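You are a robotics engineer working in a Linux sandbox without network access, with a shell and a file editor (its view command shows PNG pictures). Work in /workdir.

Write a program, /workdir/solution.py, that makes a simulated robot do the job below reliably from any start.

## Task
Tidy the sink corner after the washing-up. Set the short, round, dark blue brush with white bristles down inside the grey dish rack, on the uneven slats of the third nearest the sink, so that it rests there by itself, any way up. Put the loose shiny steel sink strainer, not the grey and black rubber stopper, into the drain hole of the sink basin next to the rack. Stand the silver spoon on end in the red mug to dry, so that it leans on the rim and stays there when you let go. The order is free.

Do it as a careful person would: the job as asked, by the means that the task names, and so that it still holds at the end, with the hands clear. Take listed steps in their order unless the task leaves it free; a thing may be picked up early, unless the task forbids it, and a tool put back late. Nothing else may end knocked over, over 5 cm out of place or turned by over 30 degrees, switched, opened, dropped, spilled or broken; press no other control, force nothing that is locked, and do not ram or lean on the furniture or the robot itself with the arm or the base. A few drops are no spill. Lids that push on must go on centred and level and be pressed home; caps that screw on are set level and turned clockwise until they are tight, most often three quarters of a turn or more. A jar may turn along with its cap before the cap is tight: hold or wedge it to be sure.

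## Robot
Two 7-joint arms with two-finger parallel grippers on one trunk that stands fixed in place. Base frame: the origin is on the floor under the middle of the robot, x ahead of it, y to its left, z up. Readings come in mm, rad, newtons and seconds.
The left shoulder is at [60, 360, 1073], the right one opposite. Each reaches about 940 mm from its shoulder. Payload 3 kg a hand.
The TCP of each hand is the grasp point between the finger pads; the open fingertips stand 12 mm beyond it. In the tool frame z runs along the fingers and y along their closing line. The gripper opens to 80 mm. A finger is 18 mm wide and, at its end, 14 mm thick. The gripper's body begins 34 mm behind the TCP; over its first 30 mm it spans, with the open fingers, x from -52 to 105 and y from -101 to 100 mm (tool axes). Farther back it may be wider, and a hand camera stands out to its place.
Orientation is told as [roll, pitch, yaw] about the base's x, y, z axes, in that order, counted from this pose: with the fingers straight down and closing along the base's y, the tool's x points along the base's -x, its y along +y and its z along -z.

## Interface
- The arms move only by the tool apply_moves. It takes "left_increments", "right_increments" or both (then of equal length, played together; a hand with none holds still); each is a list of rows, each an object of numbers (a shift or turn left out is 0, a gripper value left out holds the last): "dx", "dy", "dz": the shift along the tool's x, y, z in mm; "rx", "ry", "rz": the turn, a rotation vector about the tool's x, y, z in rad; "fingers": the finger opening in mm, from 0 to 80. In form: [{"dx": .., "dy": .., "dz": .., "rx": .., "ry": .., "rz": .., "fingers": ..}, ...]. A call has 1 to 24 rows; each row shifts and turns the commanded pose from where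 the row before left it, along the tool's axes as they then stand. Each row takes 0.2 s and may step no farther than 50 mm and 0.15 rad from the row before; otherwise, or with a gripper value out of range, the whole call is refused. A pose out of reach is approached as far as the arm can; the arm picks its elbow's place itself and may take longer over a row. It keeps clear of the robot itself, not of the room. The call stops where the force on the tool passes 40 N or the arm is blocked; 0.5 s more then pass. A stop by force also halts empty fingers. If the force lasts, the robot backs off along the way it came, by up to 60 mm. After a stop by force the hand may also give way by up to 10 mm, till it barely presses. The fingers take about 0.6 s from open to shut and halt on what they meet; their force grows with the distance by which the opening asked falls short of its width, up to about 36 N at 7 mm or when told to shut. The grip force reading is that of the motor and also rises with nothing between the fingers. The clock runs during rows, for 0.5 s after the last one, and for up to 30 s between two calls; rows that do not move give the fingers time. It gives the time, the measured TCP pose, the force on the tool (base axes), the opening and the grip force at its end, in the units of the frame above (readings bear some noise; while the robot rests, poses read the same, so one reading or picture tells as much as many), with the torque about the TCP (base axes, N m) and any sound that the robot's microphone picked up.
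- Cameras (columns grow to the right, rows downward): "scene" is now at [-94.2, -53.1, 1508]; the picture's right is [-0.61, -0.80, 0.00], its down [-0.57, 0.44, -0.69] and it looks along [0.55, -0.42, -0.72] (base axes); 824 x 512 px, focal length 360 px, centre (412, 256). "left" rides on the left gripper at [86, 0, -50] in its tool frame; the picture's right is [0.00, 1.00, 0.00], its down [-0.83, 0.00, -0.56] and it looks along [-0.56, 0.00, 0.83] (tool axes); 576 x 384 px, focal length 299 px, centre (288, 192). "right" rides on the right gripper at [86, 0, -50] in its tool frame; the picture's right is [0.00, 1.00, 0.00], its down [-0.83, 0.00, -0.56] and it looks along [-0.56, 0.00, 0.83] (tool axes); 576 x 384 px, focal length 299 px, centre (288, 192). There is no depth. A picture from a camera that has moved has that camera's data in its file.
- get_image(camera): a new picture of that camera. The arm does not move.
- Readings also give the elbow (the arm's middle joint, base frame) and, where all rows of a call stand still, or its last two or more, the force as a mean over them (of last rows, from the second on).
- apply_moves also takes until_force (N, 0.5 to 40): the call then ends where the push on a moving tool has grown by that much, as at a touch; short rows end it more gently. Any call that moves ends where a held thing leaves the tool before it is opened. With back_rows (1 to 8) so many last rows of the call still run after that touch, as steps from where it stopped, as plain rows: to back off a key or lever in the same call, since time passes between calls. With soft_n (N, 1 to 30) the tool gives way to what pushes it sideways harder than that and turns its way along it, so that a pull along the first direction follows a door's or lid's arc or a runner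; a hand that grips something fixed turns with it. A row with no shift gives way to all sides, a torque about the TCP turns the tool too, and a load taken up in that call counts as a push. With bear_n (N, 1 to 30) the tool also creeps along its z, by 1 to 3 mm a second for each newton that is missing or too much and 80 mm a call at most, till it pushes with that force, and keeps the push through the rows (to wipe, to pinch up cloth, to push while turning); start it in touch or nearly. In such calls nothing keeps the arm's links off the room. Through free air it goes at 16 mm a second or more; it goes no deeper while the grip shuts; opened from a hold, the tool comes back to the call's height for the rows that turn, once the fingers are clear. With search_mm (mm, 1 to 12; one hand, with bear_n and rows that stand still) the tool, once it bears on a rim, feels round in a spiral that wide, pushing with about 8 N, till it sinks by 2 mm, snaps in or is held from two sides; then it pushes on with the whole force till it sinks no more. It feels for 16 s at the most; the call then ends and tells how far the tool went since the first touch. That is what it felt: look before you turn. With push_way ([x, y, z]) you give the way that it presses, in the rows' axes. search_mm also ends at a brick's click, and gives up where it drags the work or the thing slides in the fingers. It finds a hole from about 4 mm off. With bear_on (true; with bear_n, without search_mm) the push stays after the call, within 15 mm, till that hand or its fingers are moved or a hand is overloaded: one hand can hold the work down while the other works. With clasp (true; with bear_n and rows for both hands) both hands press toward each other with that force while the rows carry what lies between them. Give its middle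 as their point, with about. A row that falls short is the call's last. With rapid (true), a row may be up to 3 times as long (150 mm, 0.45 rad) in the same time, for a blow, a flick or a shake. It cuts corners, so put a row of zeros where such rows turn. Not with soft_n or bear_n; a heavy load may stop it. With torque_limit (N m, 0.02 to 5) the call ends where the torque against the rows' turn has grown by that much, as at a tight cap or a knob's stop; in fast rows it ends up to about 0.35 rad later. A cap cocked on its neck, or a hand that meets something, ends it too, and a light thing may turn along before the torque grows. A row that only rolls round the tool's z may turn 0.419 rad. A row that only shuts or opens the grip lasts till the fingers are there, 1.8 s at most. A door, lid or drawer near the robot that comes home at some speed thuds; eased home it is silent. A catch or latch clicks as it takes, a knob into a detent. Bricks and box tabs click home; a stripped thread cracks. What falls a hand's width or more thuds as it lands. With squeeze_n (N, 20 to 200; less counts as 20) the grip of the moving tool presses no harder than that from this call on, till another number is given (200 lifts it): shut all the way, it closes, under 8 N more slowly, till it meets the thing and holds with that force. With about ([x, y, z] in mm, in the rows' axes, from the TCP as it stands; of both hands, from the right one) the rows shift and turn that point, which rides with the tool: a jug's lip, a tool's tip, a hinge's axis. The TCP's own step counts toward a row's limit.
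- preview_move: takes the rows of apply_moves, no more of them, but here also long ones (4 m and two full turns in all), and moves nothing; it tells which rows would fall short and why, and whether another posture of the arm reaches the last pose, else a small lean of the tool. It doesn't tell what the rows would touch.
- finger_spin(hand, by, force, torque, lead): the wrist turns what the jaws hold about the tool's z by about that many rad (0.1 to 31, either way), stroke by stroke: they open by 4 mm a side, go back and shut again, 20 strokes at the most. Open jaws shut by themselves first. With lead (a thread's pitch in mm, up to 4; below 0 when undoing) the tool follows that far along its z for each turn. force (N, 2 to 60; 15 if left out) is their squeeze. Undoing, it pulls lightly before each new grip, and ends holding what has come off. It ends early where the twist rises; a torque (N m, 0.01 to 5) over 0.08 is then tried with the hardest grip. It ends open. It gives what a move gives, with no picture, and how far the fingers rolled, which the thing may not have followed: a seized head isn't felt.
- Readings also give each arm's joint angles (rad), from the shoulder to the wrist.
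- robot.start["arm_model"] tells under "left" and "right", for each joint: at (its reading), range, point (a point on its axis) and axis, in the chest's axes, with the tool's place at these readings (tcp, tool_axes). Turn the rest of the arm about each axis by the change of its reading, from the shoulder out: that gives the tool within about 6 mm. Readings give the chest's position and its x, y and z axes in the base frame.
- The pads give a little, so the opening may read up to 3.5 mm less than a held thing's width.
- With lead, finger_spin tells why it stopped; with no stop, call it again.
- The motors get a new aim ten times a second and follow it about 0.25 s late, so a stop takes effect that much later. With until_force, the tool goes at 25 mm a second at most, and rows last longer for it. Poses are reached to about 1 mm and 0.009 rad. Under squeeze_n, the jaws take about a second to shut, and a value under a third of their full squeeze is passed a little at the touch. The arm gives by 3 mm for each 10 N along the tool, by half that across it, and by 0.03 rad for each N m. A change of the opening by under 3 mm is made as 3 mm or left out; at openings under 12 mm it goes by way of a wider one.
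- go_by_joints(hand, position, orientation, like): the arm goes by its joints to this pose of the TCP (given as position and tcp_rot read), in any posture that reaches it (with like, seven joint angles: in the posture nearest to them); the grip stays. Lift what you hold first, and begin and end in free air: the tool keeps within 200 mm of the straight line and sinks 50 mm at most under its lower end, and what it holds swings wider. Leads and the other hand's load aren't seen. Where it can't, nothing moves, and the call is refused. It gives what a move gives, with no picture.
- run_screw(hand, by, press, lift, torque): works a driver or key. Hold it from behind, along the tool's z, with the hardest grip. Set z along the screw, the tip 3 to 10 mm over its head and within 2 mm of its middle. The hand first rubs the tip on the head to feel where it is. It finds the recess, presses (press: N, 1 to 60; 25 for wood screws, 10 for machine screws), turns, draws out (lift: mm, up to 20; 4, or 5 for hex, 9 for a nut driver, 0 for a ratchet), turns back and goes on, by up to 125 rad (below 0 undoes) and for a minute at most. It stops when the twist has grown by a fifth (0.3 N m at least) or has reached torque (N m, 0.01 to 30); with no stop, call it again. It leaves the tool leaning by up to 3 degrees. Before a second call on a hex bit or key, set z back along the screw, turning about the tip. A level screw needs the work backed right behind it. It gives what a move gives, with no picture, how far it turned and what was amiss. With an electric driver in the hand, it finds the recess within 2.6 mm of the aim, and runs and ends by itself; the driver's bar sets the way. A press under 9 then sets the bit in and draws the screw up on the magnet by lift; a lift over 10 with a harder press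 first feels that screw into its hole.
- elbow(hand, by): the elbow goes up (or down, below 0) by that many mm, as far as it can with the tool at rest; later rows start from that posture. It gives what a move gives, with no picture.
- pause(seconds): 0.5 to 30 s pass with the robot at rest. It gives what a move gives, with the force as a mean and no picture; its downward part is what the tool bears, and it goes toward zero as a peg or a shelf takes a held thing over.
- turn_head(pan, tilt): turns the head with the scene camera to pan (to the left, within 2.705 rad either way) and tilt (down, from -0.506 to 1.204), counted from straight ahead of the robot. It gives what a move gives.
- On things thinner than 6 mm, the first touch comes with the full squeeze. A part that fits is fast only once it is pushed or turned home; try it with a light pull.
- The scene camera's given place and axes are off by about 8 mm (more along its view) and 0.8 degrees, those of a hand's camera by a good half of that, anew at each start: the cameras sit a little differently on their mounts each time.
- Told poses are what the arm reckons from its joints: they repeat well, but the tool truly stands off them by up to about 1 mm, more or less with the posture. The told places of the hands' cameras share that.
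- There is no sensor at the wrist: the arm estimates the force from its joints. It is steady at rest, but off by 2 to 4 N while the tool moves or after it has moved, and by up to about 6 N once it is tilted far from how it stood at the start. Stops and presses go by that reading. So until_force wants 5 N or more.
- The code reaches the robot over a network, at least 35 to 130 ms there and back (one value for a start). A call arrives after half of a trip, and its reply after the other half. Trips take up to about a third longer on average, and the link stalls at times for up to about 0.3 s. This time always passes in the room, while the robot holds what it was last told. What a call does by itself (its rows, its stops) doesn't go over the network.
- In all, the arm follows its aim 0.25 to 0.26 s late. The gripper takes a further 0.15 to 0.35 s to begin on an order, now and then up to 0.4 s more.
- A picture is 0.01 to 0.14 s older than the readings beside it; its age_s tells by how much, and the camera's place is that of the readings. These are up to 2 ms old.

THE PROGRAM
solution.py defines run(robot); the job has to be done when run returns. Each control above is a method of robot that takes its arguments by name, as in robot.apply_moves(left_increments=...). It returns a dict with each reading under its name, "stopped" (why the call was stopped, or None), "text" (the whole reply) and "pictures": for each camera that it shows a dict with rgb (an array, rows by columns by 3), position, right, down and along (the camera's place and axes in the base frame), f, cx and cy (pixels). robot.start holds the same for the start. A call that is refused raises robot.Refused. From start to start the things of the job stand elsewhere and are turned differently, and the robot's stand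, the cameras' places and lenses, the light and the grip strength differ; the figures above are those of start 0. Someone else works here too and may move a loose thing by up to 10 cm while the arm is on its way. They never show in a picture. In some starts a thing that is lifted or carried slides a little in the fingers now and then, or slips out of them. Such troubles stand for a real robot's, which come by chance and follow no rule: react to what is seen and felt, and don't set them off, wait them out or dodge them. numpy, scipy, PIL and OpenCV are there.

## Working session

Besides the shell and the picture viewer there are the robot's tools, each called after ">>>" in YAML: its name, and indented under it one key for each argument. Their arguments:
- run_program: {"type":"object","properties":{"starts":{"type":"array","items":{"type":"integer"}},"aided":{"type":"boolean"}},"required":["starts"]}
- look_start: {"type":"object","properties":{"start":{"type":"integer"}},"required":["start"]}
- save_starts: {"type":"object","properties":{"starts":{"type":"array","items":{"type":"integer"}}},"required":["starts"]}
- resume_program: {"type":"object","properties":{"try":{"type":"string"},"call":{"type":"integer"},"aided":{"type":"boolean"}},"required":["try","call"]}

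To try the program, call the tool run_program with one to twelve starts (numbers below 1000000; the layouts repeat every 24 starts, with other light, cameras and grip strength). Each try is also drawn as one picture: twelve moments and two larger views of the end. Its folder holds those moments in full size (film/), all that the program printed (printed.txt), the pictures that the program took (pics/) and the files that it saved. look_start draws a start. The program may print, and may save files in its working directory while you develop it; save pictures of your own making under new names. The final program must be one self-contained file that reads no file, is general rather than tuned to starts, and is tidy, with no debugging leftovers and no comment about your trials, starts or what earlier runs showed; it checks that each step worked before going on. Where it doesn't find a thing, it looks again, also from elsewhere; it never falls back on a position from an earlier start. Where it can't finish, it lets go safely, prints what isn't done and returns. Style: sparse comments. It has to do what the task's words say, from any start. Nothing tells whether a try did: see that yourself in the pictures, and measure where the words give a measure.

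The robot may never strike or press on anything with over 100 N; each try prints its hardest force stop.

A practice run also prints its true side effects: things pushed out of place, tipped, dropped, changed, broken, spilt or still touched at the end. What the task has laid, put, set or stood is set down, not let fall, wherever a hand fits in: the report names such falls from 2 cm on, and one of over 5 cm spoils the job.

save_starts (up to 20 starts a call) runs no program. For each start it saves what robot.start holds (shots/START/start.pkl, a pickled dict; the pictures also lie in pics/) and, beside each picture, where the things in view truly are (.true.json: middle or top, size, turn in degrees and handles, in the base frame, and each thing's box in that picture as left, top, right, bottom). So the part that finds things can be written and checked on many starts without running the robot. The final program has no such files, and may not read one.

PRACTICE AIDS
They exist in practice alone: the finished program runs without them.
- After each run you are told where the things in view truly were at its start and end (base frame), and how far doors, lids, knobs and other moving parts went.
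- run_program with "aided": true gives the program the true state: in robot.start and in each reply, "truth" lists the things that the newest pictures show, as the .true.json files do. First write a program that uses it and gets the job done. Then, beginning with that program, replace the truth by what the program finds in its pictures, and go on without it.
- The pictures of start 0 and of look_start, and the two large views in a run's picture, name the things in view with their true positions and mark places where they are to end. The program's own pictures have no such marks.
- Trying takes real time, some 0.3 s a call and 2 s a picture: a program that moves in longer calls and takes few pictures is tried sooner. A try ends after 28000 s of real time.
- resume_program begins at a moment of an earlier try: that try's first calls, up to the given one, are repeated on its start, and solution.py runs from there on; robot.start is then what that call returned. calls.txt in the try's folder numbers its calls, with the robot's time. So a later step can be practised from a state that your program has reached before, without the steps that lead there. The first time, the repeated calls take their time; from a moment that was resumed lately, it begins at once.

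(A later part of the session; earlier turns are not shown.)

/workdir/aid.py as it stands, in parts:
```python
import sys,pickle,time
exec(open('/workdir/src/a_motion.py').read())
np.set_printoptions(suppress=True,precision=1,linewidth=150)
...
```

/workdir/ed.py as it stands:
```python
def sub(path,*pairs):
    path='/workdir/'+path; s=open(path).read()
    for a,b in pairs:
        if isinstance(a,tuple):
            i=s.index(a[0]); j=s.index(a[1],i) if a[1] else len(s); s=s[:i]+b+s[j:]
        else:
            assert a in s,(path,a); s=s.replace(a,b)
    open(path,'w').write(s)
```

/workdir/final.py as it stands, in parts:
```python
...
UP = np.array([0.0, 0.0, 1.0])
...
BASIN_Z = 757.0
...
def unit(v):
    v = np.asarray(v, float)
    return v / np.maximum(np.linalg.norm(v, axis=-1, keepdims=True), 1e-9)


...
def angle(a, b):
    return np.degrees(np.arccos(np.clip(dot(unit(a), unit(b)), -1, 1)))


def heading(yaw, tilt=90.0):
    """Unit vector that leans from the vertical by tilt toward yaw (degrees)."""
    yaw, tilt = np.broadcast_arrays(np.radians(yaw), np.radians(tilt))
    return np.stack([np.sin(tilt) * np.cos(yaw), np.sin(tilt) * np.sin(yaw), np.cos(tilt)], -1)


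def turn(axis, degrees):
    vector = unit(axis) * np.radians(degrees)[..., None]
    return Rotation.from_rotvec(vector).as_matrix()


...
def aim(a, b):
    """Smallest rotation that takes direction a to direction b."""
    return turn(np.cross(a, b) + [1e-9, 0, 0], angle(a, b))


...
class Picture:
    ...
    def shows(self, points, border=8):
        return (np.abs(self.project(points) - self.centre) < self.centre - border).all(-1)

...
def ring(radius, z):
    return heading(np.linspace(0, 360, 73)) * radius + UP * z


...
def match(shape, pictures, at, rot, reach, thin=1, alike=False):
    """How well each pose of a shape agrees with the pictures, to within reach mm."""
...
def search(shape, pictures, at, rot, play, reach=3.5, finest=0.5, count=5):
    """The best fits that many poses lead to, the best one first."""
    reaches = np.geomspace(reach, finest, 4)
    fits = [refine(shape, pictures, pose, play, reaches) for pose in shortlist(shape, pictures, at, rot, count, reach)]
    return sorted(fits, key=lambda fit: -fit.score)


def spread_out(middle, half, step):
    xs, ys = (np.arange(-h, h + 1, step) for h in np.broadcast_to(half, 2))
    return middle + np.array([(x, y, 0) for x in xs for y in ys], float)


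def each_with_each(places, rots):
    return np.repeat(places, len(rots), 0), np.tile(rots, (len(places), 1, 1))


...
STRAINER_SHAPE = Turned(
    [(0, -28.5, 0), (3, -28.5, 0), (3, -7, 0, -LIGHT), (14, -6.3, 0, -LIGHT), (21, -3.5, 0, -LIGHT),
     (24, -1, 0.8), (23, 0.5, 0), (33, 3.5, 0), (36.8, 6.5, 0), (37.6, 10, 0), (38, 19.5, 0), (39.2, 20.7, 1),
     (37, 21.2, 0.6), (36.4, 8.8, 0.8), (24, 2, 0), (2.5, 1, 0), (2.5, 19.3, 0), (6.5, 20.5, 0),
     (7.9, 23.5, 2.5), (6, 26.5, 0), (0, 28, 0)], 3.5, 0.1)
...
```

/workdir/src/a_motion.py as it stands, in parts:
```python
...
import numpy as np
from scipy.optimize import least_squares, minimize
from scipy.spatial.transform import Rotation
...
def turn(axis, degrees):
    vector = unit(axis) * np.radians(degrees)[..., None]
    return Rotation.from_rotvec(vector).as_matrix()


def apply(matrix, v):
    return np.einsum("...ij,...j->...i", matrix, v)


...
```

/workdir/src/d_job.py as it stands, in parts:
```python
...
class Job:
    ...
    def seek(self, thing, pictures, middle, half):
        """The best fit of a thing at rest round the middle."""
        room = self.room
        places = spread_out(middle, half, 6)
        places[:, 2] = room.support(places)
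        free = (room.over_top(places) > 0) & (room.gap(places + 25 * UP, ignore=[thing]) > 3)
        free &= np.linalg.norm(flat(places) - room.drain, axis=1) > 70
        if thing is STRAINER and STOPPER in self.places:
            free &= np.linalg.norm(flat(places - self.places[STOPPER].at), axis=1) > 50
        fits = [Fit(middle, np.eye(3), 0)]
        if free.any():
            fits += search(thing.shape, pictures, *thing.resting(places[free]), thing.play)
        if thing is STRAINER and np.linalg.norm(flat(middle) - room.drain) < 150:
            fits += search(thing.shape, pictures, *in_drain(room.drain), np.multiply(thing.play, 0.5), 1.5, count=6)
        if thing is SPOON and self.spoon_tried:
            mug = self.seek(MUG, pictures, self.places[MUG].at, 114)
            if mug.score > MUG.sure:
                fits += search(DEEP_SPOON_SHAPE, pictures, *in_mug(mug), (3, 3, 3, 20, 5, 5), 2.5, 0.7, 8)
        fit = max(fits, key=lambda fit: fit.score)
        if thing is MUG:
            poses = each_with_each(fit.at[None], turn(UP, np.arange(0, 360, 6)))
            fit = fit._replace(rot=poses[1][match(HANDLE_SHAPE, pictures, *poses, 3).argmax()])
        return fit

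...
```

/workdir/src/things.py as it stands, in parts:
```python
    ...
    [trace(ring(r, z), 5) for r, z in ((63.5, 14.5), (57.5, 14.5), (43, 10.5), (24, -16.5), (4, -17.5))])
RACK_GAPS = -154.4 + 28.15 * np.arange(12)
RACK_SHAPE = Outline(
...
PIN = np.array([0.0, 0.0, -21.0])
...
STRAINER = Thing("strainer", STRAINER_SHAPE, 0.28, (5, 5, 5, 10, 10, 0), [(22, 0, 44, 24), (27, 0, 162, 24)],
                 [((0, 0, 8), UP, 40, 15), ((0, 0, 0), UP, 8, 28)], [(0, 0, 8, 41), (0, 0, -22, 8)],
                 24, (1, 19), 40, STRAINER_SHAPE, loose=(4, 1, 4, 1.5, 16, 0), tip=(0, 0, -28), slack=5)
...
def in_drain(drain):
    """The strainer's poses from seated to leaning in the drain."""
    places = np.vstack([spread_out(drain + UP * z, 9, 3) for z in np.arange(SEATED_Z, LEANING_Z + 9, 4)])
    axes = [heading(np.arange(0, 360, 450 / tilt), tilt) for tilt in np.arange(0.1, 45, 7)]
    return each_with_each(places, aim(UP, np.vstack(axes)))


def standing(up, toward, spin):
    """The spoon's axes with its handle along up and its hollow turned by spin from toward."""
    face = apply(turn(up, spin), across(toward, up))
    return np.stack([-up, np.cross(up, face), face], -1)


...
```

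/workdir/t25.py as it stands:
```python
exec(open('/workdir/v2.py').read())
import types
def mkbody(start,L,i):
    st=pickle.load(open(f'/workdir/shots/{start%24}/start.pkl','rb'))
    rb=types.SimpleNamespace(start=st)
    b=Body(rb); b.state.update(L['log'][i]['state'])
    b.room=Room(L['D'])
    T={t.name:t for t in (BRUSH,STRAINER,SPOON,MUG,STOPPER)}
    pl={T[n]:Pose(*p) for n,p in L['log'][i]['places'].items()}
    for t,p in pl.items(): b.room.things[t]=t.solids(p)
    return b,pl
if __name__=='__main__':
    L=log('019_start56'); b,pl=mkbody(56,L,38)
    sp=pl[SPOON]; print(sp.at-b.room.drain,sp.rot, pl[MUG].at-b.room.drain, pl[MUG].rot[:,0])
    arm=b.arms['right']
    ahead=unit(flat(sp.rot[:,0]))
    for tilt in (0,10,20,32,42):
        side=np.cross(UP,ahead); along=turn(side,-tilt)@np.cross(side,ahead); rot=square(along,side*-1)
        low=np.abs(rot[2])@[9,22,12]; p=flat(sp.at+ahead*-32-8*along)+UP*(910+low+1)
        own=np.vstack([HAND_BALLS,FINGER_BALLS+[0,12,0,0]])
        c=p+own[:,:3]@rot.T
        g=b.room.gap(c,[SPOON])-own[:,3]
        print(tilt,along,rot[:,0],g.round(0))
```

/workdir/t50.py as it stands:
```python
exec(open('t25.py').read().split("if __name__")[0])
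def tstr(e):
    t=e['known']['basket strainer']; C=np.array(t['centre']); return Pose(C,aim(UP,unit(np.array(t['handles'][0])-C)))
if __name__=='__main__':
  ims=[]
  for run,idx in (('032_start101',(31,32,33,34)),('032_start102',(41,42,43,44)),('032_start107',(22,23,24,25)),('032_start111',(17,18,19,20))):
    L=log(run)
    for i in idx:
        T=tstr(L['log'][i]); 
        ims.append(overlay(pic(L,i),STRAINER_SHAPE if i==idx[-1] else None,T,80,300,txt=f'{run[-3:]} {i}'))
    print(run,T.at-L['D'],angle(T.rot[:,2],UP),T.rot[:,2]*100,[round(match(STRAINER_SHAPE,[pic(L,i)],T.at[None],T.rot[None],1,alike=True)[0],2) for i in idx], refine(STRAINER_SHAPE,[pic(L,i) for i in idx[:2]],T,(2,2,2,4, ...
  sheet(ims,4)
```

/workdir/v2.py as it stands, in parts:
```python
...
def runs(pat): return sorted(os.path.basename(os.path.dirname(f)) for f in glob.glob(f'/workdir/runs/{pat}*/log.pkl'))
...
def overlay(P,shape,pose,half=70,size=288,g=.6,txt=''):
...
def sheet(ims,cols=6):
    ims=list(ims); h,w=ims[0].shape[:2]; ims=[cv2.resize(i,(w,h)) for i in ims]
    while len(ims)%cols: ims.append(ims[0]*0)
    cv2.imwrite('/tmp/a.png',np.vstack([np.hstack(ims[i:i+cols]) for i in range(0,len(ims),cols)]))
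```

View /tmp/a.png

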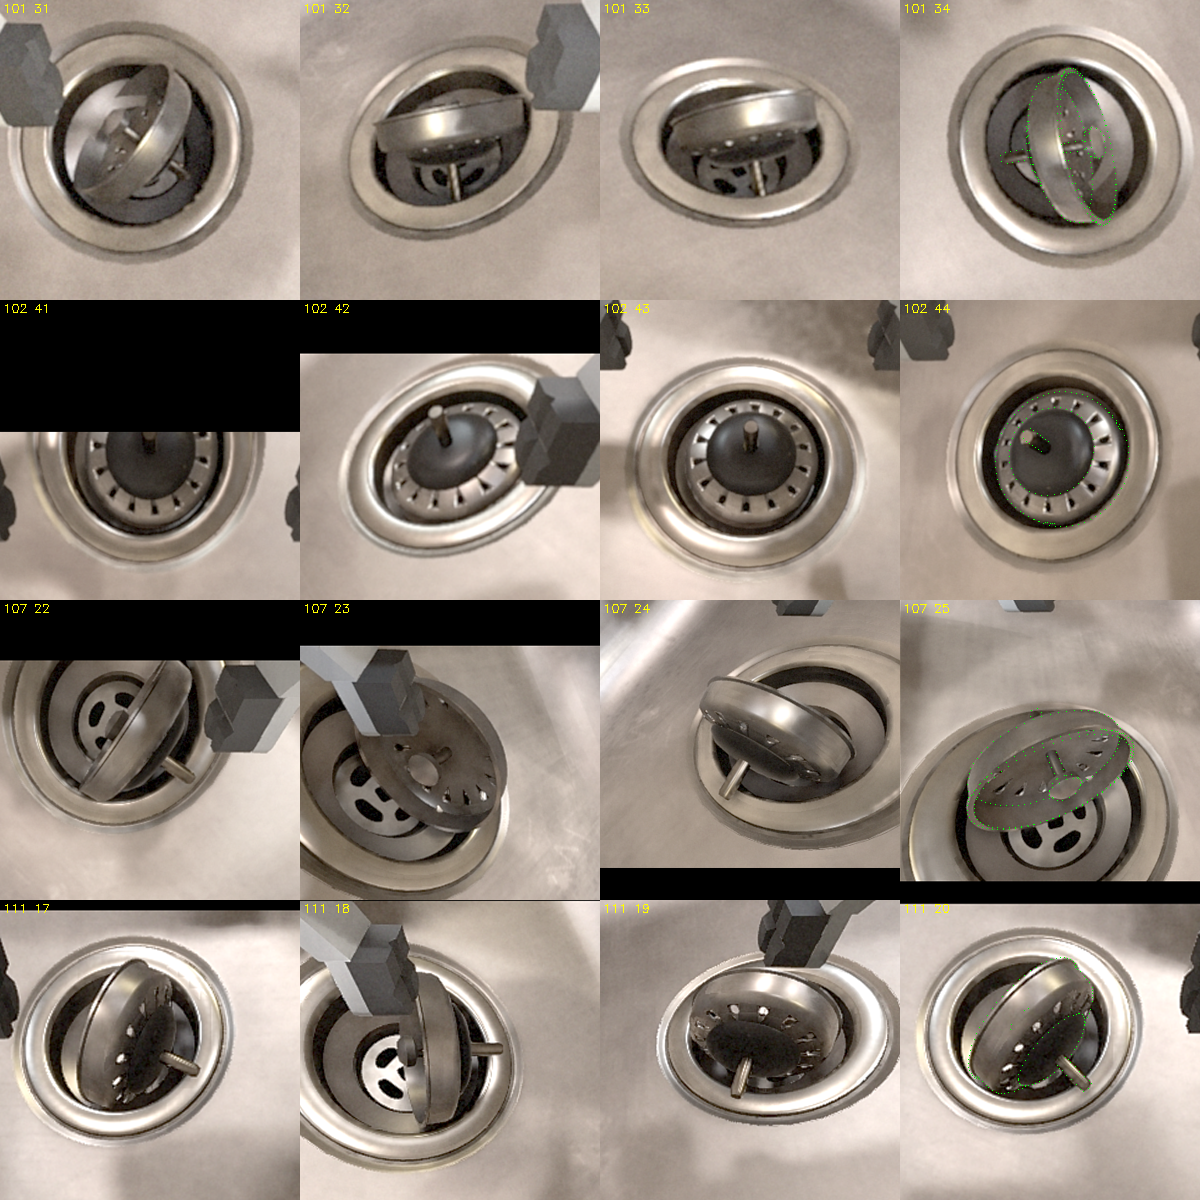

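```bash
cd /workdir && cat > t51.py <<'E'
exec(open('t50.py').read().split("if __name__=='__main__':\n  ims")[0])
from scipy.ndimage import minimum_filter
PROFILE=((0, 24, 42.9, 43, 46, 58, 64), (727.5, 728.5, 742, 755.5, 759, 759.5, BASIN_Z))
def rests(tol,com=5):
    out, tilt, yaw = np.meshgrid(np.arange(0, 72, 4), np.arange(4, 181, 8), np.arange(0, 360, 12), indexing="ij")
    axes=heading(yaw, tilt).reshape(-1,3); rot = aim(UP, axes)
    skin = np.vstack([ring(r,h)[::2] for r,h in STRAINER_SHAPE.rh[1:-1]]+[np.linspace((0,0,-28),(0,0,-8),8)]).astype(np.float32)
    at=out.reshape(-1,1)*[1.,0,0]
    pts=(skin@rot.astype(np.float32).swapaxes(1,2))+at[:,None].astype(np.float32)
    at[:,2]=(np.interp(np.hypot(pts[...,0],pts[...,1]),*PROFILE)-pts[...,2]).max(1)
    z=(at[:,2]+com*axes[:,2]).reshape(out.shape)
    keep=(z<minimum_filter(z,3,mode=('nearest','nearest','wrap'))+tol).ravel()
    return at[keep],axes[keep]
if __name__=='__main__':
  for tol in (1,2,3,4):
    t=time.time(); at,ax=rests(tol); print(tol,len(at),time.time()-t)
    for c,a in (((-9.8,-.4,754),(74.5,-26.3,61.3)),((-2,1,760),(0,4.3,-99.9)),((-2.9,24.4,765),(17.1,-98.4,4.3)),((10.3,19.3,765),(-39.4,-91.8,4.4)),((-68,-3,782),None)):
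        if a is None: continue
        R=turn(UP,-np.degrees(np.arctan2(c[1],c[0]))); c=R@c; a=R@unit(a)
        d=np.linalg.norm(at-c,axis=1); an=angle(ax,a); i=np.argmin(d/4+an/8); print('   ',d[i].round(1),an[i].round())
  at,ax=rests(1)
  for p,a in zip(at,ax):
    if a[1]>=0: print(p,angle(a,UP).round(),np.degrees(np.arctan2(a[1],a[0])).round(),end=' | ')
E
python t51.py | cut -c1-6000
```

```text
1 1416 0.31591200828552246
    2.7 8.0
    2.2 2.0
    0.6 5.0
    1.9 6.0
2 2702 0.14997291564941406
    1.9 8.0
    2.2 2.0
    0.6 5.0
    1.9 6.0
3 4488 0.1498410701751709
    1.9 8.0
    2.2 2.0
    0.6 5.0
    1.9 6.0
4 6473 0.15001487731933594
    2.5 2.0
    2.2 2.0
    0.6 5.0
    1.9 6.0
[  0.    0.  756.2] 4.0 0.0 | [  0.    0.  756.2] 4.0 12.0 | [  0.    0.  756.2] 4.0 24.0 | [  0.    0.  756.2] 4.0 36.0 | [  0.    0.  756.2] 4.0 48.0 | [  0.    0.  756.2] 4.0 60.0 | [  0.    0.  756.2] 4.0 72.0 | [  0.    0.  756.2] 4.0 84.0 | [  0.    0.  756.2] 4.0 96.0 | [  0.    0.  756.2] 4.0 108.0 | [  0.    0.  756.2] 4.0 120.0 | [  0.    0.  756.2] 4.0 132.0 | [  0.    0.  756.2] 4.0 144.0 | [  0.    0.  756.2] 4.0 156.0 | [  0.    0.  756.2] 4.0 168.0 | [  0.    0.  756.2] 4.0 180.0 | [  0.    0.  756.1] 12.0 0.0 | [  0.    0.  756.1] 12.0 12.0 | [  0.    0.  756.1] 12.0 24.0 | [  0.    0.  756.1] 12.0 36.0 | [  0.    0.  756.1] 12.0 48.0 | [  0.    0.  756.1] 12.0 60.0 | [  0.    0.  756.1] 12.0 72.0 | [  0.    0.  756.1] 12.0 84.0 | [  0.    0.  756.1] 12.0 96.0 | [  0.    0.  756.1] 12.0 108.0 | [  0.    0.  756.1] 12.0 120.0 | [  0.    0.  756.1] 12.0 132.0 | [  0.    0.  756.1] 12.0 144.0 | [  0.    0.  756.1] 12.0 156.0 | [  0.    0.  756.1] 12.0 168.0 | [  0.    0.  756.1] 12.0 180.0 | [  0.    0.  755.6] 20.0 0.0 | [  0.    0.  755.6] 20.0 12.0 | [  0.    0.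  755.6] 20.0 24.0 | [  0.    0.  755.6] 20.0 36.0 | [  0.    0.  755.6] 20.0 48.0 | [  0.    0.  755.6] 20.0 60.0 | [  0.    0.  755.6] 20.0 72.0 | [  0.    0.  755.6] 20.0 84.0 | [  0.    0.  755.6] 20.0 96.0 | [  0.    0.  755.6] 20.0 108.0 | [  0.    0.  763.5] 52.0 0.0 | [  0.    0.  765.3] 52.0 24.0 | [  0.    0.  765.3] 52.0 36.0 | [  0.    0.  763.5] 52.0 60.0 | [  0.    0.  765.3] 52.0 84.0 | [  0.    0.  765.3] 52.0 96.0 | [  0.    0.  763.1] 60.0 0.0 | [  0.    0.  763.1] 60.0 60.0 | [  0.    0.  763.1] 60.0 120.0 | [  0.    0.  764.3] 68.0 24.0 | [  0.    0.  764.3] 68.0 36.0 | [  0.    0.  764.3] 68.0 84.0 | [  0.    0.  764.3] 68.0 96.0 | [  0.    0.  765.5] 76.0 0.0 | [  0.    0.  765.5] 76.0 12.0 | [  0.    0.  765.5] 76.0 48.0 | [  0.    0.  765.5] 76.0 60.0 | [  0.    0.  765.5] 76.0 72.0 | [  0.    0.  765.5] 76.0 108.0 | [  0.    0.  765.5] 76.0 120.0 | [  0.    0.  765.5] 76.0 132.0 | [  0.    0.  765.8] 84.0 0.0 | [  0.    0.  765.8] 84.0 12.0 | [  0.    0.  765.8] 84.0 24.0 | [  0.    0.  765.8] 84.0 36.0 | [  0.    0.  765.8] 84.0 48.0 | [  0.    0.  765.8] 84.0 60.0 | [  0.    0.  765.8] 84.0 72.0 | [  0.    0.  765.8] 84.0 84.0 | [  0.    0.  765.8] 84.0 96.0 | [  0.    0.  765.8] 84.0 108.0 | [  0.    0.  765.8] 84.0 120.0 | [  0.    0.  765.8] 84.0 132.0 | [  0.    0.  771.5] 108.0 0.0 | [  0.    0.  771.5] 108.0 12.0 | [  0.    0.  771.4] 108.0 24.0 | [  0.    0.  771.4] 108.0 36.0 | [  0.    0.  771.5] 108.0 48.0 | [  0.    0.  771.5] 108.0 60.0 | [  0.    0.  771.5] 108.0 72.0 | [  0.    0.  771.4] 108.0 84.0 | [  0.    0.  771.4] 108.0 96.0 | [  0.    0.  771.5] 108.0 108.0 | [  0.    0.  771.5] 108.0 120.0 | [  0.    0.  771.5] 108.0 132.0 | [  0.    0.  771.4] 108.0 144.0 | [  0.    0.  771.4] 108.0 156.0 | [  0.    0.  771.5] 108.0 168.0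 | [  0.    0.  771.5] 108.0 180.0 | [  0.    0.  771.9] 116.0 0.0 | [  0.    0.  771.9] 116.0 12.0 | [  0.    0.  771.9] 116.0 24.0 | [  0.    0.  771.9] 116.0 36.0 | [  0.    0.  771.9] 116.0 48.0 | [  0.    0.  771.9] 116.0 60.0 | [  0.    0.  771.9] 116.0 72.0 | [  0.    0.  771.9] 116.0 84.0 | [  0.    0.  771.9] 116.0 96.0 | [  0.    0.  771.9] 116.0 108.0 | [  0.    0.  771.9] 116.0 120.0 | [  0.    0.  771.9] 116.0 132.0 | [  0.    0.  771.9] 116.0 144.0 | [  0.    0.  771.9] 116.0 156.0 | [  0.    0.  771.9] 116.0 168.0 | [  0.    0.  771.9] 116.0 180.0 | [  0.    0.  765.8] 156.0 0.0 | [  0.    0.  766.1] 156.0 12.0 | [  0.    0.  765.8] 156.0 24.0 | [  0.    0.  765.8] 156.0 36.0 | [  0.    0.  766.1] 156.0 48.0 | [  0.    0.  765.8] 156.0 60.0 | [  0.    0.  766.1] 156.0 72.0 | [  0.    0.  765.8] 156.0 84.0 | [  0.    0.  765.8] 156.0 96.0 | [  0.    0.  766.1] 156.0 108.0 | [  0.    0.  765.8] 156.0 120.0 | [  0.    0.  766.1] 156.0 132.0 | [  0.    0.  765.8] 156.0 144.0 | [  0.    0.  765.8] 156.0 156.0 | [  0.    0.  766.1] 156.0 168.0 | [  0.    0.  765.8] 156.0 180.0 | [  0.    0.  760.1] 180.0 0.0 | [  0.    0.  760.1] 180.0 12.0 | [  0.    0.  760.1] 180.0 24.0 | [  0.    0.  760.1] 180.0 36.0 | [  0.    0.  760.1] 180.0 48.0 | [  0.    0.  760.1] 180.0 60.0 | [  0.    0.  760.1] 180.0 72.0 | [  0.    0.  760.1] 180.0 84.0 | [  0.    0.  760.1] 180.0 96.0 | [  0.    0.  760.1] 180.0 108.0 | [  0.    0.  760.1] 180.0 120.0 | [  0.    0.  760.1] 180.0 132.0 | [  0.    0.  760.1] 180.0 144.0 | [  0.    0.  760.1] 180.0 156.0 | [  0.    0.  760.1] 180.0 168.0 | [  0.    0.  760.1] 180.0 180.0 | [  4.    0.  756.3] 4.0 0.0 | [  4.    0.  756.3] 4.0 12.0 | [  4.    0.  756.3] 4.0 24.0 | [  4.    0.  756.3] 4.0 36.0 | [  4.    0.  756.3] 4.0 48.0 | [  4.    0.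  756.3] 4.0 60.0 | [  4.    0.  756.3] 4.0 72.0 | [  4.    0.  756.3] 4.0 84.0 | [  4.    0.  756.3] 4.0 96.0 | [  4.    0.  756.3] 4.0 108.0 | [  4.    0.  756.3] 4.0 120.0 | [  4.    0.  756.3] 4.0 132.0 | [  4.    0.  756.3] 4.0 144.0 | [  4.    0.  756.3] 4.0 156.0 | [  4.    0.  756.3] 4.0 168.0 | [  4.    0.  756.3] 4.0 180.0 | [  4.   0. 756.] 12.0 0.0 | [  4.    0.  756.1] 12.0 12.0 | [  4.    0.  756.1] 12.0 24.0 | [  4.    0.  756.1] 12.0 36.0 | [  4.    0.  756.1] 12.0 48.0 | [  4.    0.  756.2] 12.0 60.0 | [  4.    0.  756.2] 12.0 72.0 | [  4.    0.  756.2] 12.0 84.0 | [  4.    0.  756.2] 12.0 96.0 | [  4.    0.  756.2] 12.0 108.0 | [  4.    0.  756.3] 12.0 120.0 | [  4.    0.  756.3] 12.0 132.0 | [  4.    0.  756.3] 12.0 144.0 | [  4.    0.  756.3] 12.0 156.0 | [  4.    0.  756.3] 12.0 168.0 | [  4.    0.  756.3] 12.0 180.0 | [  4.    0.  755.4] 20.0 0.0 | [  4.    0.  755.4] 20.0 12.0 | [  4.    0.  755.5] 20.0 24.0 | [  4.    0.  755.5] 20.0 36.0 | [  4.    0.  755.5] 20.0 48.0 | [  4.    0.  755.6] 20.0 60.0 | [  4.    0.  755.6] 20.0 72.0 | [  4.    0.  755.6] 20.0 84.0 | [  4.    0.  755.7] 20.0 96.0 | [  4.    0.  755.7] 20.0 108.0 | [  4.    0.  756.3] 28.0 108.0 | [  4.    0.  755.4] 28.0 120.0 | [  4.    0.  751.8] 44.0 168.0 | [  4.    0.  751.7] 44.0 180.
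```

```bash
cd /workdir && python - <<'E'
from ed import sub
sub('src/things.py',("""def standing(up""",'''def lodged(drain):
    """The strainer's poses when it has fallen into the drain's recess, any way up."""
    places = spread_out(np.zeros(3), 66, 6)
    places = places[np.linalg.norm(places, axis=1) < 70]
    axes = [heading(np.arange(0, 360, 14 / np.sin(np.radians(tilt))), tilt) for tilt in range(30, 181, 12)]
    rots = aim(UP, np.vstack(axes))
    skin = np.vstack([ring(r, h)[::3] for r, h in STRAINER_SHAPE.rh] + [PIN])
    heights = [(np.interp(np.hypot(places[:, :1] + x, places[:, 1:2] + y), *DRAIN_PROFILE) - z).max(1)
               for x, y, z in rots @ skin.T]
    at, rot = each_with_each(drain + places, rots)
    return at + UP * np.transpose(heights).reshape(-1, 1), rot


def standing(up'''),
("""RACK_GAPS =""","""DRAIN_PROFILE = (24, 43, 43.1, 46, 58, 64), (728, 742, 755.5, 759, 759.5, BASIN_Z)
RACK_GAPS ="""))
sub('src/d_job.py',("""np.multiply(thing.play, 0.5), 1.5, count=6)
""","""np.multiply(thing.play, 0.5), 1.5, count=6)
            fits += search(thing.shape, pictures, *lodged(room.drain), thing.play, 2.5, count=6)
"""))
E
cat > t52.py <<'E'
exec(open('t50.py').read().split("if __name__=='__main__':\n  ims")[0])
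for run in runs(sys.argv[1]):
    L=log(run); D=L['D']; E=L['log']; idx=[i for i,e in enumerate(E) if 'inspect' in e['tag'] or 'look_at' in e['tag']]
    n=0
    for i in idx[::2]:
        if i+1 not in idx or 'basket strainer' not in E[i+1]['known']: continue
        T=tstr(E[i+1]); P=[pic(L,i),pic(L,i+1)]
        if not all(p.shows(D+UP*750,40) and np.linalg.norm(p.eye-D-UP*750)<330 for p in P): continue
        n+=1
        if n>4: break
        t=time.time(); a=search(STRAINER_SHAPE,P,*in_drain(D),np.multiply(STRAINER.play,.5),1.5,count=6)[0]; t1=time.time()
        b=search(STRAINER_SHAPE,P,*lodged(D),STRAINER.play,2.5,count=6)[0]
        print(run,i,(T.at-D).round(),angle(T.rot[:,2],UP).round(),'| A',*[f'{f.score:.2f} {np.linalg.norm(f.at-T.at):.0f}mm {angle(f.rot[:,2],T.rot[:,2]):.0f}d |' for f in (a,b)],f'{t1-t:.1f} {time.time()-t1:.1f}',flush=True)
E
python t52.py 032 > /tmp/o1 & python t52.py 029 > /tmp/o2; wait; cat /tmp/o1 /tmp/o2
```

```text
032_start101 31 [-10.  -0. 754.] 52.0 | A 0.19 6mm 63d | 0.19 56mm 55d | 0.8 1.7
032_start101 33 [-10.  -0. 754.] 52.0 | A 0.35 1mm 1d | 0.21 51mm 18d | 0.6 1.4
032_start101 35 [-10.  -0. 754.] 52.0 | A 0.19 8mm 11d | 0.26 1mm 1d | 0.6 1.3
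032_start101 57 [-10.  -0. 754.] 52.0 | A 0.22 18mm 5d | 0.31 1mm 2d | 0.6 1.3
032_start102 18 [ 54.  73. 783.] 48.0 | A 0.23 90mm 45d | 0.30 87mm 133d | 0.6 1.2
032_start102 23 [ 89.  32. 784.] 49.0 | A 0.19 99mm 46d | 0.23 82mm 114d | 0.7 1.5
032_start102 25 [ 89.  32. 784.] 49.0 | A 0.20 102mm 43d | 0.17 112mm 141d | 0.6 1.5
032_start102 27 [ 89.  32. 784.] 49.0 | A 0.21 96mm 49d | 0.31 102mm 96d | 0.7 1.3
032_start107 17 [ 55.  67. 783.] 47.0 | A 0.19 92mm 48d | 0.19 89mm 123d | 0.4 1.2
032_start107 22 [ -3.  24. 765.] 88.0 | A 0.17 32mm 75d | 0.33 1mm 2d | 0.8 1.5
032_start107 24 [ -3.  24. 765.] 88.0 | A 0.15 36mm 45d | 0.29 1mm 2d | 0.5 1.6
032_start107 26 [ -3.  24. 765.] 88.0 | A 0.19 27mm 54d | 0.34 1mm 2d | 0.5 1.2
032_start111 17 [ 10.  19. 765.] 87.0 | A 0.18 40mm 82d | 0.28 16mm 11d | 0.5 1.3
032_start111 19 [ 10.  19. 765.] 87.0 | A 0.16 33mm 67d | 0.38 0mm 3d | 0.5 1.2
032_start111 41 [ 10.  19. 765.] 87.0 | A 0.18 35mm 106d | 0.28 15mm 15d | 0.5 1.3
032_start111 43 [ 10.  19. 765.] 87.0 | A 0.15 31mm 64d | 0.36 0mm 4d | 0.5 1.3
029_start100 25 [ -0.   1. 755.] 21.0 | A 0.42 1mm 2d | 0.42 1mm 2d | 0.8 1.5
029_start100 32 [ -0.   1. 735.] 0.0 | A 0.41 1mm 0d | 0.41 1mm 0d | 0.6 1.5
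029_start101 25 [  0.  -1. 755.] 23.0 | A 0.35 1mm 1d | 0.35 1mm 1d | 0.9 1.3
029_start101 32 [  1.   1. 735.] 0.0 | A 0.40 1mm 0d | 0.21 37mm 160d | 0.6 1.2
029_start102 30 [  0.   0. 735.] 0.0 | A 0.30 1mm 1d | 0.30 1mm 1d | 0.6 1.3
029_start103 25 [  1.   0. 755.] 20.0 | A 0.34 0mm 1d | 0.34 0mm 1d | 0.6 1.3
029_start103 32 [ -1.  -2. 735.] 0.0 | A 0.38 1mm 1d | 0.38 1mm 1d | 0.5 1.3
029_start104 25 [ -0.  -3. 755.] 23.0 | A 0.34 0mm 1d | 0.34 0mm 1d | 0.5 1.3
029_start104 32 [  1.   1. 735.] 0.0 | A 0.32 1mm 2d | 0.24 43mm 155d | 0.6 1.2
029_start105 25 [  0.  -1. 755.] 20.0 | A 0.42 2mm 1d | 0.42 2mm 1d | 1.0 1.3
029_start105 32 [  0.  -1. 735.] 0.0 | A 0.34 1mm 1d | 0.34 1mm 1d | 0.7 1.3
029_start106 25 [ -1.  -1. 755.] 22.0 | A 0.43 2mm 2d | 0.43 2mm 2d | 0.7 1.2
029_start106 32 [  0.  -2. 735.] 0.0 | A 0.40 2mm 1d | 0.40 2mm 1d | 0.8 1.2
029_start107 25 [ -0.  -1. 755.] 20.0 | A 0.38 1mm 2d | 0.38 1mm 2d | 0.8 1.2
029_start107 32 [ -1.  -1. 735.] 0.0 | A 0.40 1mm 1d | 0.40 1mm 1d | 0.6 1.3
029_start108 25 [ -1.  -0. 755.] 22.0 | A 0.35 2mm 1d | 0.35 2mm 1d | 0.5 1.2
029_start108 32 [ -1.   1. 735.] 0.0 | A 0.37 2mm 0d | 0.20 38mm 160d | 0.4 1.1
029_start109 25 [  1.  -1. 755.] 22.0 | A 0.41 1mm 1d | 0.41 1mm 1d | 0.5 1.1
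029_start109 32 [ -0.  -0. 735.] 0.0 | A 0.38 1mm 0d | 0.38 1mm 0d | 0.4 1.0
029_start110 25 [ -5.  -3. 752.] 41.0 | A 0.32 1mm 1d | 0.23 51mm 175d | 0.4 1.0
029_start110 27 [ -5.  -3. 752.] 41.0 | A 0.34 1mm 1d | 0.34 1mm 1d | 0.4 1.0
029_start110 29 [ -5.  -3. 752.] 41.0 | A 0.30 2mm 1d | 0.30 2mm 0d | 0.5 1.1
029_start110 51 [ -5.  -3. 752.] 41.0 | A 0.34 1mm 1d | 0.34 2mm 1d | 0.4 1.0
029_start111 36 [  1.  -1. 735.] 2.0 | A 0.38 1mm 3d | 0.37 1mm 3d | 0.4 1.0
```

```bash
cd /workdir && cat > t53.py <<'E'
exec(open('t50.py').read().split("if __name__=='__main__':\n  ims")[0])
ims=[]
for run,i in (('032_start102',18),('032_start102',27),('032_start101',31),('032_start101',33),('032_start111',17),('032_start102',41)):
    L=log(run); D=L['D']; P=[pic(L,i),pic(L,i+1)]
    b=search(STRAINER_SHAPE,P,*lodged(D),STRAINER.play,2.5,count=6)[0]
    print(run,i,b.at-D,angle(b.rot[:,2],UP),b.score,[match(STRAINER_SHAPE,[p],b.at[None],b.rot[None],.5,alike=True)[0].round(2) for p in P])
    ims+=[overlay(p,STRAINER_SHAPE,b,90,300,txt=f'{run[-3:]} {i} {b.score:.2f}') for p in P]
sheet(ims,4)
E
python t53.py
```

```text
032_start102 18 [ -2.    6.  776.8] 165.73653390231092 0.2805839174068082 [np.float64(0.34), np.float64(0.22)]
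032_start102 27 [-16.6  24.8 774.7] 118.38336216881305 0.25366735720360023 [np.float64(0.21), np.float64(0.29)]
032_start101 31 [ -2.2  13.1 786.8] 145.72125493309937 0.19340478917726225 [np.float64(0.21), np.float64(0.18)]
032_start101 33 [-43.1  25.3 782.4] 68.01838934133468 0.20600614234394513 [np.float64(0.32), np.float64(0.09)]
032_start111 17 [ 15.8  16.4 779.4] 97.97431603449309 0.2819274759081635 [np.float64(0.28), np.float64(0.29)]
032_start102 41 [ -3.6  -2.6 754.6] 175.93019006048186 0.36170094101405764 [np.float64(0.31), np.float64(0.4)]
```

View /tmp/a.png

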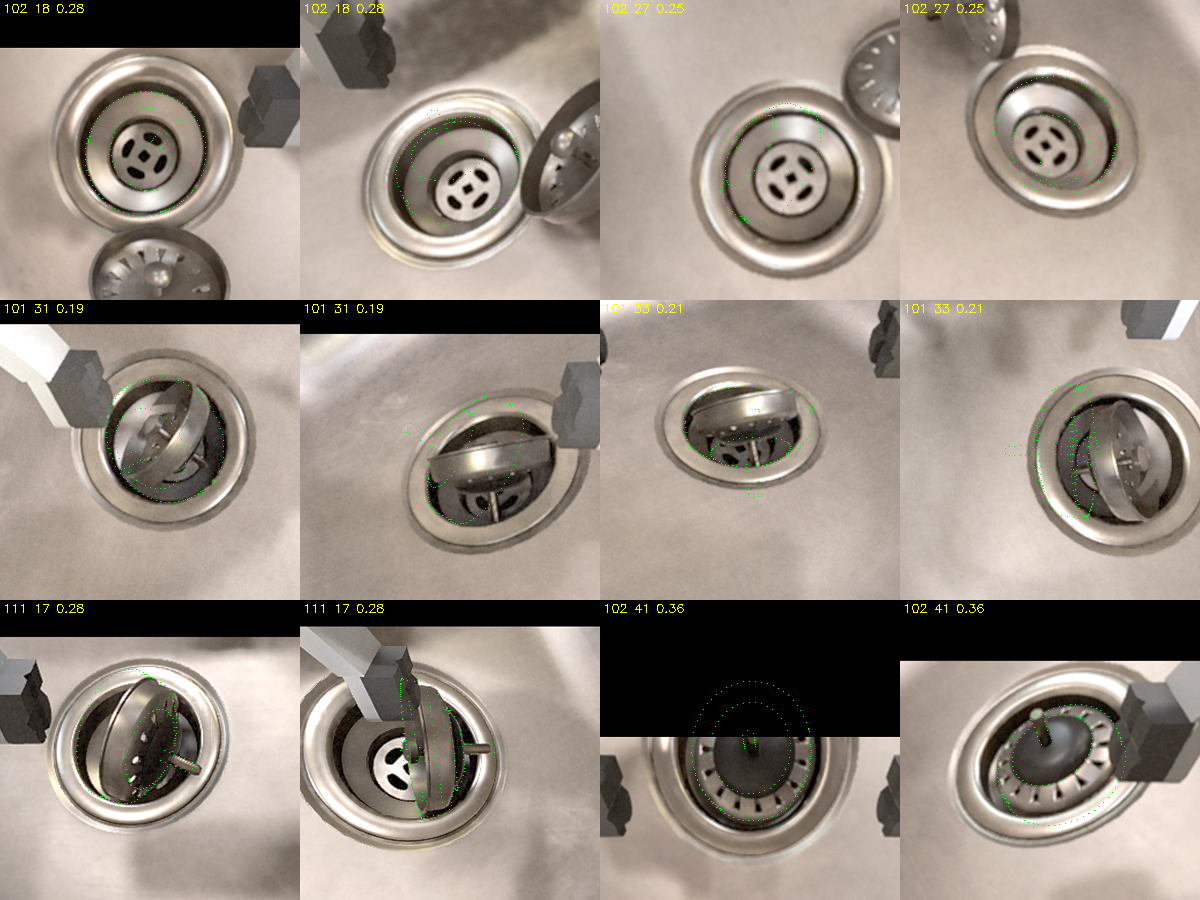

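```bash
cd /workdir && python - <<'E'
from ed import sub
sub('src/things.py',(("def lodged","def standing"),'''def lodged(drain):
    """The poses in which the strainer can come to rest when it falls into the drain's recess."""
    out, tilt, yaw = np.meshgrid(np.arange(0, 70, 3), np.arange(30, 181, 7.5), np.arange(0, 360, 12), indexing="ij")
    rots = aim(UP, heading(yaw, tilt))
    skin = np.vstack([ring(r, h)[::2] for r, h in STRAINER_SHAPE.rh] + [PIN])
    points = np.moveaxis(np.float32(rots) @ np.float32(skin.T), 3, 0)
    height = (np.interp(np.hypot(points[0] + out[..., None], points[1]), *DRAIN_PROFILE) - points[2]).max(-1)
    steady = height < minimum_filter(height, 3, mode=("nearest", "nearest", "wrap")) + TOL
    spins = turn(UP, np.arange(0, 360, 8))[:, None]
    at = apply(spins, np.stack([out, 0 * out, height], -1)[steady])
    return drain + at.reshape(-1, 3), (spins @ rots[steady]).reshape(-1, 3, 3)


'''))
sub('src/a_motion.py',("from scipy.optimize","from scipy.ndimage import minimum_filter\nfrom scipy.optimize"))
E
cat > t52.py <<'E'
exec(open('t50.py').read().split("if __name__=='__main__':\n  ims")[0])
TOL=float(sys.argv[2]); PL=float(sys.argv[3]); RE=float(sys.argv[4])
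H=lodged(np.zeros(3)); print(len(H[0]))
for run in runs(sys.argv[1]):
    L=log(run); D=L['D']; E=L['log']; idx=[i for i,e in enumerate(E) if 'inspect' in e['tag'] or 'look_at' in e['tag']]
    n=0
    for i in idx[::2]:
        if i+1 not in idx or 'basket strainer' not in E[i+1]['known']: continue
        T=tstr(E[i+1]); P=[pic(L,i),pic(L,i+1)]
        if not all(p.shows(D+UP*750,10) and np.linalg.norm(p.eye-D-UP*750)<380 for p in P): continue
        n+=1
        if n>9: break
        t1=time.time()
        b=search(STRAINER_SHAPE,P,H[0]+D,H[1],np.multiply(STRAINER.play,PL),RE,count=8)[0]
        print(run[-3:],i,(T.at-D).round(),angle(T.rot[:,2],UP).round(),*[f'{f.score:.2f} {np.linalg.norm(f.at-T.at):.0f}mm {angle(f.rot[:,2],T.rot[:,2]):.0f}d |' for f in (b,)],f'{time.time()-t1:.1f}',flush=True)
E
python t52.py 032 1 .5 1.5 > /tmp/o1 & python t52.py 032 0.5 .5 2.2 > /tmp/o2; wait; paste /tmp/o1 <(cut -d']' -f2 /tmp/o2)
```

```text
Traceback (most recent call last):
  File "/workdir/t52.py", line 3, in <module>
    H=lodged(np.zeros(3)); print(len(H[0]))
  File "<string>", line 130, in lodged
  File "<string>", line 90, in aim
  File "<string>", line 70, in turn
  File "scipy/spatial/transform/_rotation.pyx", line 1280, in scipy.spatial.transform._rotation.Rotation.from_rotvec
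ValueError: Expected `rot_vec` to have shape (3,) or (N, 3), got (24, 21, 30, 3)
Traceback (most recent call last):
  File "/workdir/t52.py", line 3, in <module>
    H=lodged(np.zeros(3)); print(len(H[0]))
  File "<string>", line 130, in lodged
  File "<string>", line 90, in aim
  File "<string>", line 70, in turn
  File "scipy/spatial/transform/_rotation.pyx", line 1280, in scipy.spatial.transform._rotation.Rotation.from_rotvec
ValueError: Expected `rot_vec` to have shape (3,) or (N, 3), got (24, 21, 30, 3)
```

```bash
cd /workdir && python - <<'E'
from ed import sub
sub('src/a_motion.py',("""    return Rotation.from_rotvec(vector).as_matrix()

""","""    return Rotation.from_rotvec(vector.reshape(-1, 3)).as_matrix().reshape(*vector.shape, 3)

"""))
E
python t52.py 032 1 .5 1.5 > /tmp/o1 & python t52.py 032 0.5 .5 2.2 > /tmp/o2; wait; paste /tmp/o1 <(cut -d']' -f2 /tmp/o2)
```

```text
66150	37530
101 31 [-10.  -0. 754.] 52.0 0.29 24mm 46d | 1.7	 52.0 0.24 27mm 33d | 1.6
101 33 [-10.  -0. 754.] 52.0 0.27 26mm 29d | 1.5	 52.0 0.27 26mm 29d | 1.4
101 35 [-10.  -0. 754.] 52.0 0.27 27mm 36d | 1.1	 52.0 0.27 27mm 36d | 1.2
101 57 [-10.  -0. 754.] 52.0 0.25 30mm 47d | 1.0	 52.0 0.23 23mm 40d | 1.0
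101 59 [-10.  -0. 754.] 52.0 0.17 39mm 116d | 1.3	 52.0 0.18 39mm 176d | 1.1
101 61 [-10.  -0. 754.] 52.0 0.21 8mm 26d | 1.0	 52.0 0.20 8mm 25d | 1.1
101 85 [-10.  -0. 754.] 52.0 0.20 33mm 123d | 1.0	 52.0 0.19 35mm 128d | 0.9
101 87 [-10.  -0. 754.] 52.0 0.20 24mm 55d | 1.1	 52.0 0.19 37mm 119d | 1.0
102 18 [ 54.  73. 783.] 48.0 0.26 28mm 179d | 1.0	 48.0 0.26 28mm 179d | 0.9
102 23 [ 89.  32. 784.] 49.0 0.20 107mm 136d | 0.9	 49.0 0.18 97mm 43d | 0.9
102 25 [ 89.  32. 784.] 49.0 0.17 107mm 119d | 1.2	 49.0 0.17 96mm 32d | 1.0
102 27 [ 89.  32. 784.] 49.0 0.30 102mm 96d | 0.9	 49.0 0.21 109mm 118d | 0.9
102 29 [ 89.  32. 784.] 49.0 0.19 27mm 157d | 0.9	 49.0 0.25 30mm 166d | 0.9
102 34 [-68.  -3. 782.] 41.0 0.31 1mm 1d | 1.1	 41.0 0.13 10mm 21d | 0.9
102 36 [-68.  -3. 782.] 41.0 0.45 1mm 1d | 1.0	 41.0 0.45 1mm 2d | 0.9
102 41 [ -2.   1. 760.] 178.0 0.33 3mm 14d | 0.9	 178.0 0.29 1mm 18d | 0.7
102 43 [ -2.   1. 760.] 178.0 0.41 2mm 2d | 1.0	 178.0 0.41 2mm 2d | 1.0
107 17 [ 55.  67. 783.] 47.0 0.18 25mm 154d | 0.9	 47.0 0.18 25mm 154d | 0.7
107 22 [ -3.  24. 765.] 88.0 0.33 1mm 2d | 1.2	 88.0 0.33 1mm 2d | 0.9
107 24 [ -3.  24. 765.] 88.0 0.29 1mm 2d | 1.1	 88.0 0.29 1mm 2d | 1.0
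107 26 [ -3.  24. 765.] 88.0 0.34 1mm 2d | 0.9	 88.0 0.34 1mm 2d | 1.0
107 48 [ -3.  24. 765.] 88.0 0.27 1mm 2d | 1.1	 88.0 0.27 1mm 2d | 1.0
107 50 [ -3.  24. 765.] 88.0 0.30 1mm 2d | 0.9	 88.0 0.30 1mm 2d | 1.0
107 52 [ -3.  24. 765.] 88.0 0.32 1mm 2d | 1.1	 88.0 0.32 1mm 2d | 0.8
107 54 [ -3.  24. 765.] 88.0 0.33 1mm 4d | 0.9	 88.0 0.33 1mm 4d | 0.9
107 70 [ -3.  24. 765.] 88.0 0.40 1mm 3d | 1.2	 88.0 0.40 1mm 3d | 1.1
111 17 [ 10.  19. 765.] 87.0 0.34 1mm 2d | 0.9	 87.0 0.34 1mm 2d | 0.8
111 19 [ 10.  19. 765.] 87.0 0.38 0mm 3d | 1.0	 87.0 0.38 0mm 3d | 0.9
111 21 [ 10.  19. 765.] 87.0 0.27 1mm 0d | 1.2	 87.0 0.27 1mm 0d | 1.1
111 41 [ 10.  19. 765.] 87.0 0.36 1mm 2d | 1.3	 87.0 0.36 1mm 2d | 0.7
111 43 [ 10.  19. 765.] 87.0 0.36 0mm 3d | 1.1	 87.0 0.36 0mm 4d | 0.8
111 45 [ 10.  19. 765.] 87.0 0.29 1mm 1d | 0.9	 87.0 0.29 1mm 1d | 1.0
111 59 [ 10.  19. 765.] 87.0 0.33 0mm 1d | 0.8	 87.0 0.32 0mm 2d | 0.9
111 61 [ 10.  19. 765.] 87.0 0.36 1mm 4d | 0.9	 87.0 0.36 1mm 4d | 0.9
111 63 [ 10.  19. 765.] 87.0 0.26 2mm 2d | 0.8	 87.0 0.20 23mm 76d | 1.2
```

```bash
cd /workdir && python - <<'E'
from ed import sub
sub('src/things.py',("""steady = height < minimum_filter(height, 3, mode=("nearest", "nearest", "wrap")) + TOL""","""steady = height < np.maximum(minimum_filter(height, 3, mode=("nearest", "nearest", "wrap")) + 0.5, TOL)"""))
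E
python t52.py 032 758 .5 1.5 > /tmp/o1 & python t52.py 032 762 .5 1.2 > /tmp/o2; wait; paste /tmp/o1 <(cut -d']' -f2 /tmp/o2)
```

```text
43875	51435
101 31 [-10.  -0. 754.] 52.0 0.30 1mm 1d | 1.4	 52.0 0.30 1mm 1d | 1.5
101 33 [-10.  -0. 754.] 52.0 0.35 1mm 1d | 1.2	 52.0 0.35 1mm 1d | 1.1
101 35 [-10.  -0. 754.] 52.0 0.27 27mm 36d | 0.9	 52.0 0.27 27mm 36d | 0.9
101 57 [-10.  -0. 754.] 52.0 0.31 1mm 2d | 0.9	 52.0 0.31 1mm 2d | 1.1
101 59 [-10.  -0. 754.] 52.0 0.31 0mm 1d | 1.1	 52.0 0.31 0mm 1d | 1.1
101 61 [-10.  -0. 754.] 52.0 0.31 1mm 2d | 0.9	 52.0 0.21 8mm 25d | 1.0
101 85 [-10.  -0. 754.] 52.0 0.31 0mm 2d | 0.9	 52.0 0.31 0mm 2d | 0.9
101 87 [-10.  -0. 754.] 52.0 0.31 1mm 1d | 0.8	 52.0 0.31 1mm 1d | 0.9
102 18 [ 54.  73. 783.] 48.0 0.26 28mm 179d | 1.0	 48.0 0.26 28mm 179d | 0.9
102 23 [ 89.  32. 784.] 49.0 0.19 98mm 48d | 0.9	 49.0 0.19 99mm 50d | 0.9
102 25 [ 89.  32. 784.] 49.0 0.17 96mm 32d | 0.9	 49.0 0.17 96mm 30d | 0.8
102 27 [ 89.  32. 784.] 49.0 0.28 96mm 138d | 0.8	 49.0 0.28 96mm 136d | 0.7
102 29 [ 89.  32. 784.] 49.0 0.21 72mm 90d | 0.8	 49.0 0.19 94mm 73d | 0.8
102 34 [-68.  -3. 782.] 41.0 0.15 70mm 50d | 0.9	 41.0 0.16 63mm 102d | 0.9
102 36 [-68.  -3. 782.] 41.0 0.45 1mm 1d | 0.8	 41.0 0.45 1mm 1d | 0.8
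102 41 [ -2.   1. 760.] 178.0 0.31 4mm 15d | 0.9	 178.0 0.32 2mm 14d | 1.0
102 43 [ -2.   1. 760.] 178.0 0.41 2mm 2d | 1.0	 178.0 0.41 2mm 2d | 1.0
107 17 [ 55.  67. 783.] 47.0 0.17 73mm 134d | 0.8	 47.0 0.17 73mm 134d | 0.7
107 22 [ -3.  24. 765.] 88.0 0.33 1mm 2d | 0.8	 88.0 0.33 1mm 2d | 1.1
107 24 [ -3.  24. 765.] 88.0 0.29 1mm 2d | 1.1	 88.0 0.29 1mm 2d | 1.1
107 26 [ -3.  24. 765.] 88.0 0.34 1mm 2d | 0.9	 88.0 0.34 1mm 2d | 0.8
107 48 [ -3.  24. 765.] 88.0 0.27 1mm 2d | 1.1	 88.0 0.27 1mm 2d | 1.1
107 50 [ -3.  24. 765.] 88.0 0.30 1mm 2d | 0.8	 88.0 0.22 27mm 76d | 0.8
107 52 [ -3.  24. 765.] 88.0 0.32 1mm 2d | 0.7	 88.0 0.32 1mm 2d | 0.9
107 54 [ -3.  24. 765.] 88.0 0.33 1mm 4d | 0.8	 88.0 0.33 1mm 4d | 0.8
107 70 [ -3.  24. 765.] 88.0 0.40 1mm 3d | 0.9	 88.0 0.40 1mm 3d | 0.8
111 17 [ 10.  19. 765.] 87.0 0.34 1mm 2d | 0.8	 87.0 0.34 1mm 2d | 0.8
111 19 [ 10.  19. 765.] 87.0 0.38 0mm 3d | 0.7	 87.0 0.38 0mm 3d | 0.7
111 21 [ 10.  19. 765.] 87.0 0.27 1mm 0d | 0.8	 87.0 0.26 1mm 0d | 0.9
111 41 [ 10.  19. 765.] 87.0 0.36 1mm 2d | 0.8	 87.0 0.36 1mm 2d | 0.9
111 43 [ 10.  19. 765.] 87.0 0.36 0mm 3d | 0.7	 87.0 0.36 0mm 3d | 0.8
111 45 [ 10.  19. 765.] 87.0 0.29 1mm 1d | 0.7	 87.0 0.29 1mm 1d | 0.7
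111 59 [ 10.  19. 765.] 87.0 0.33 0mm 1d | 0.7	 87.0 0.33 0mm 2d | 0.9
111 61 [ 10.  19. 765.] 87.0 0.36 1mm 4d | 0.8	 87.0 0.36 1mm 4d | 0.8
111 63 [ 10.  19. 765.] 87.0 0.22 24mm 76d | 0.7	 87.0 0.25 2mm 5d | 0.8
```

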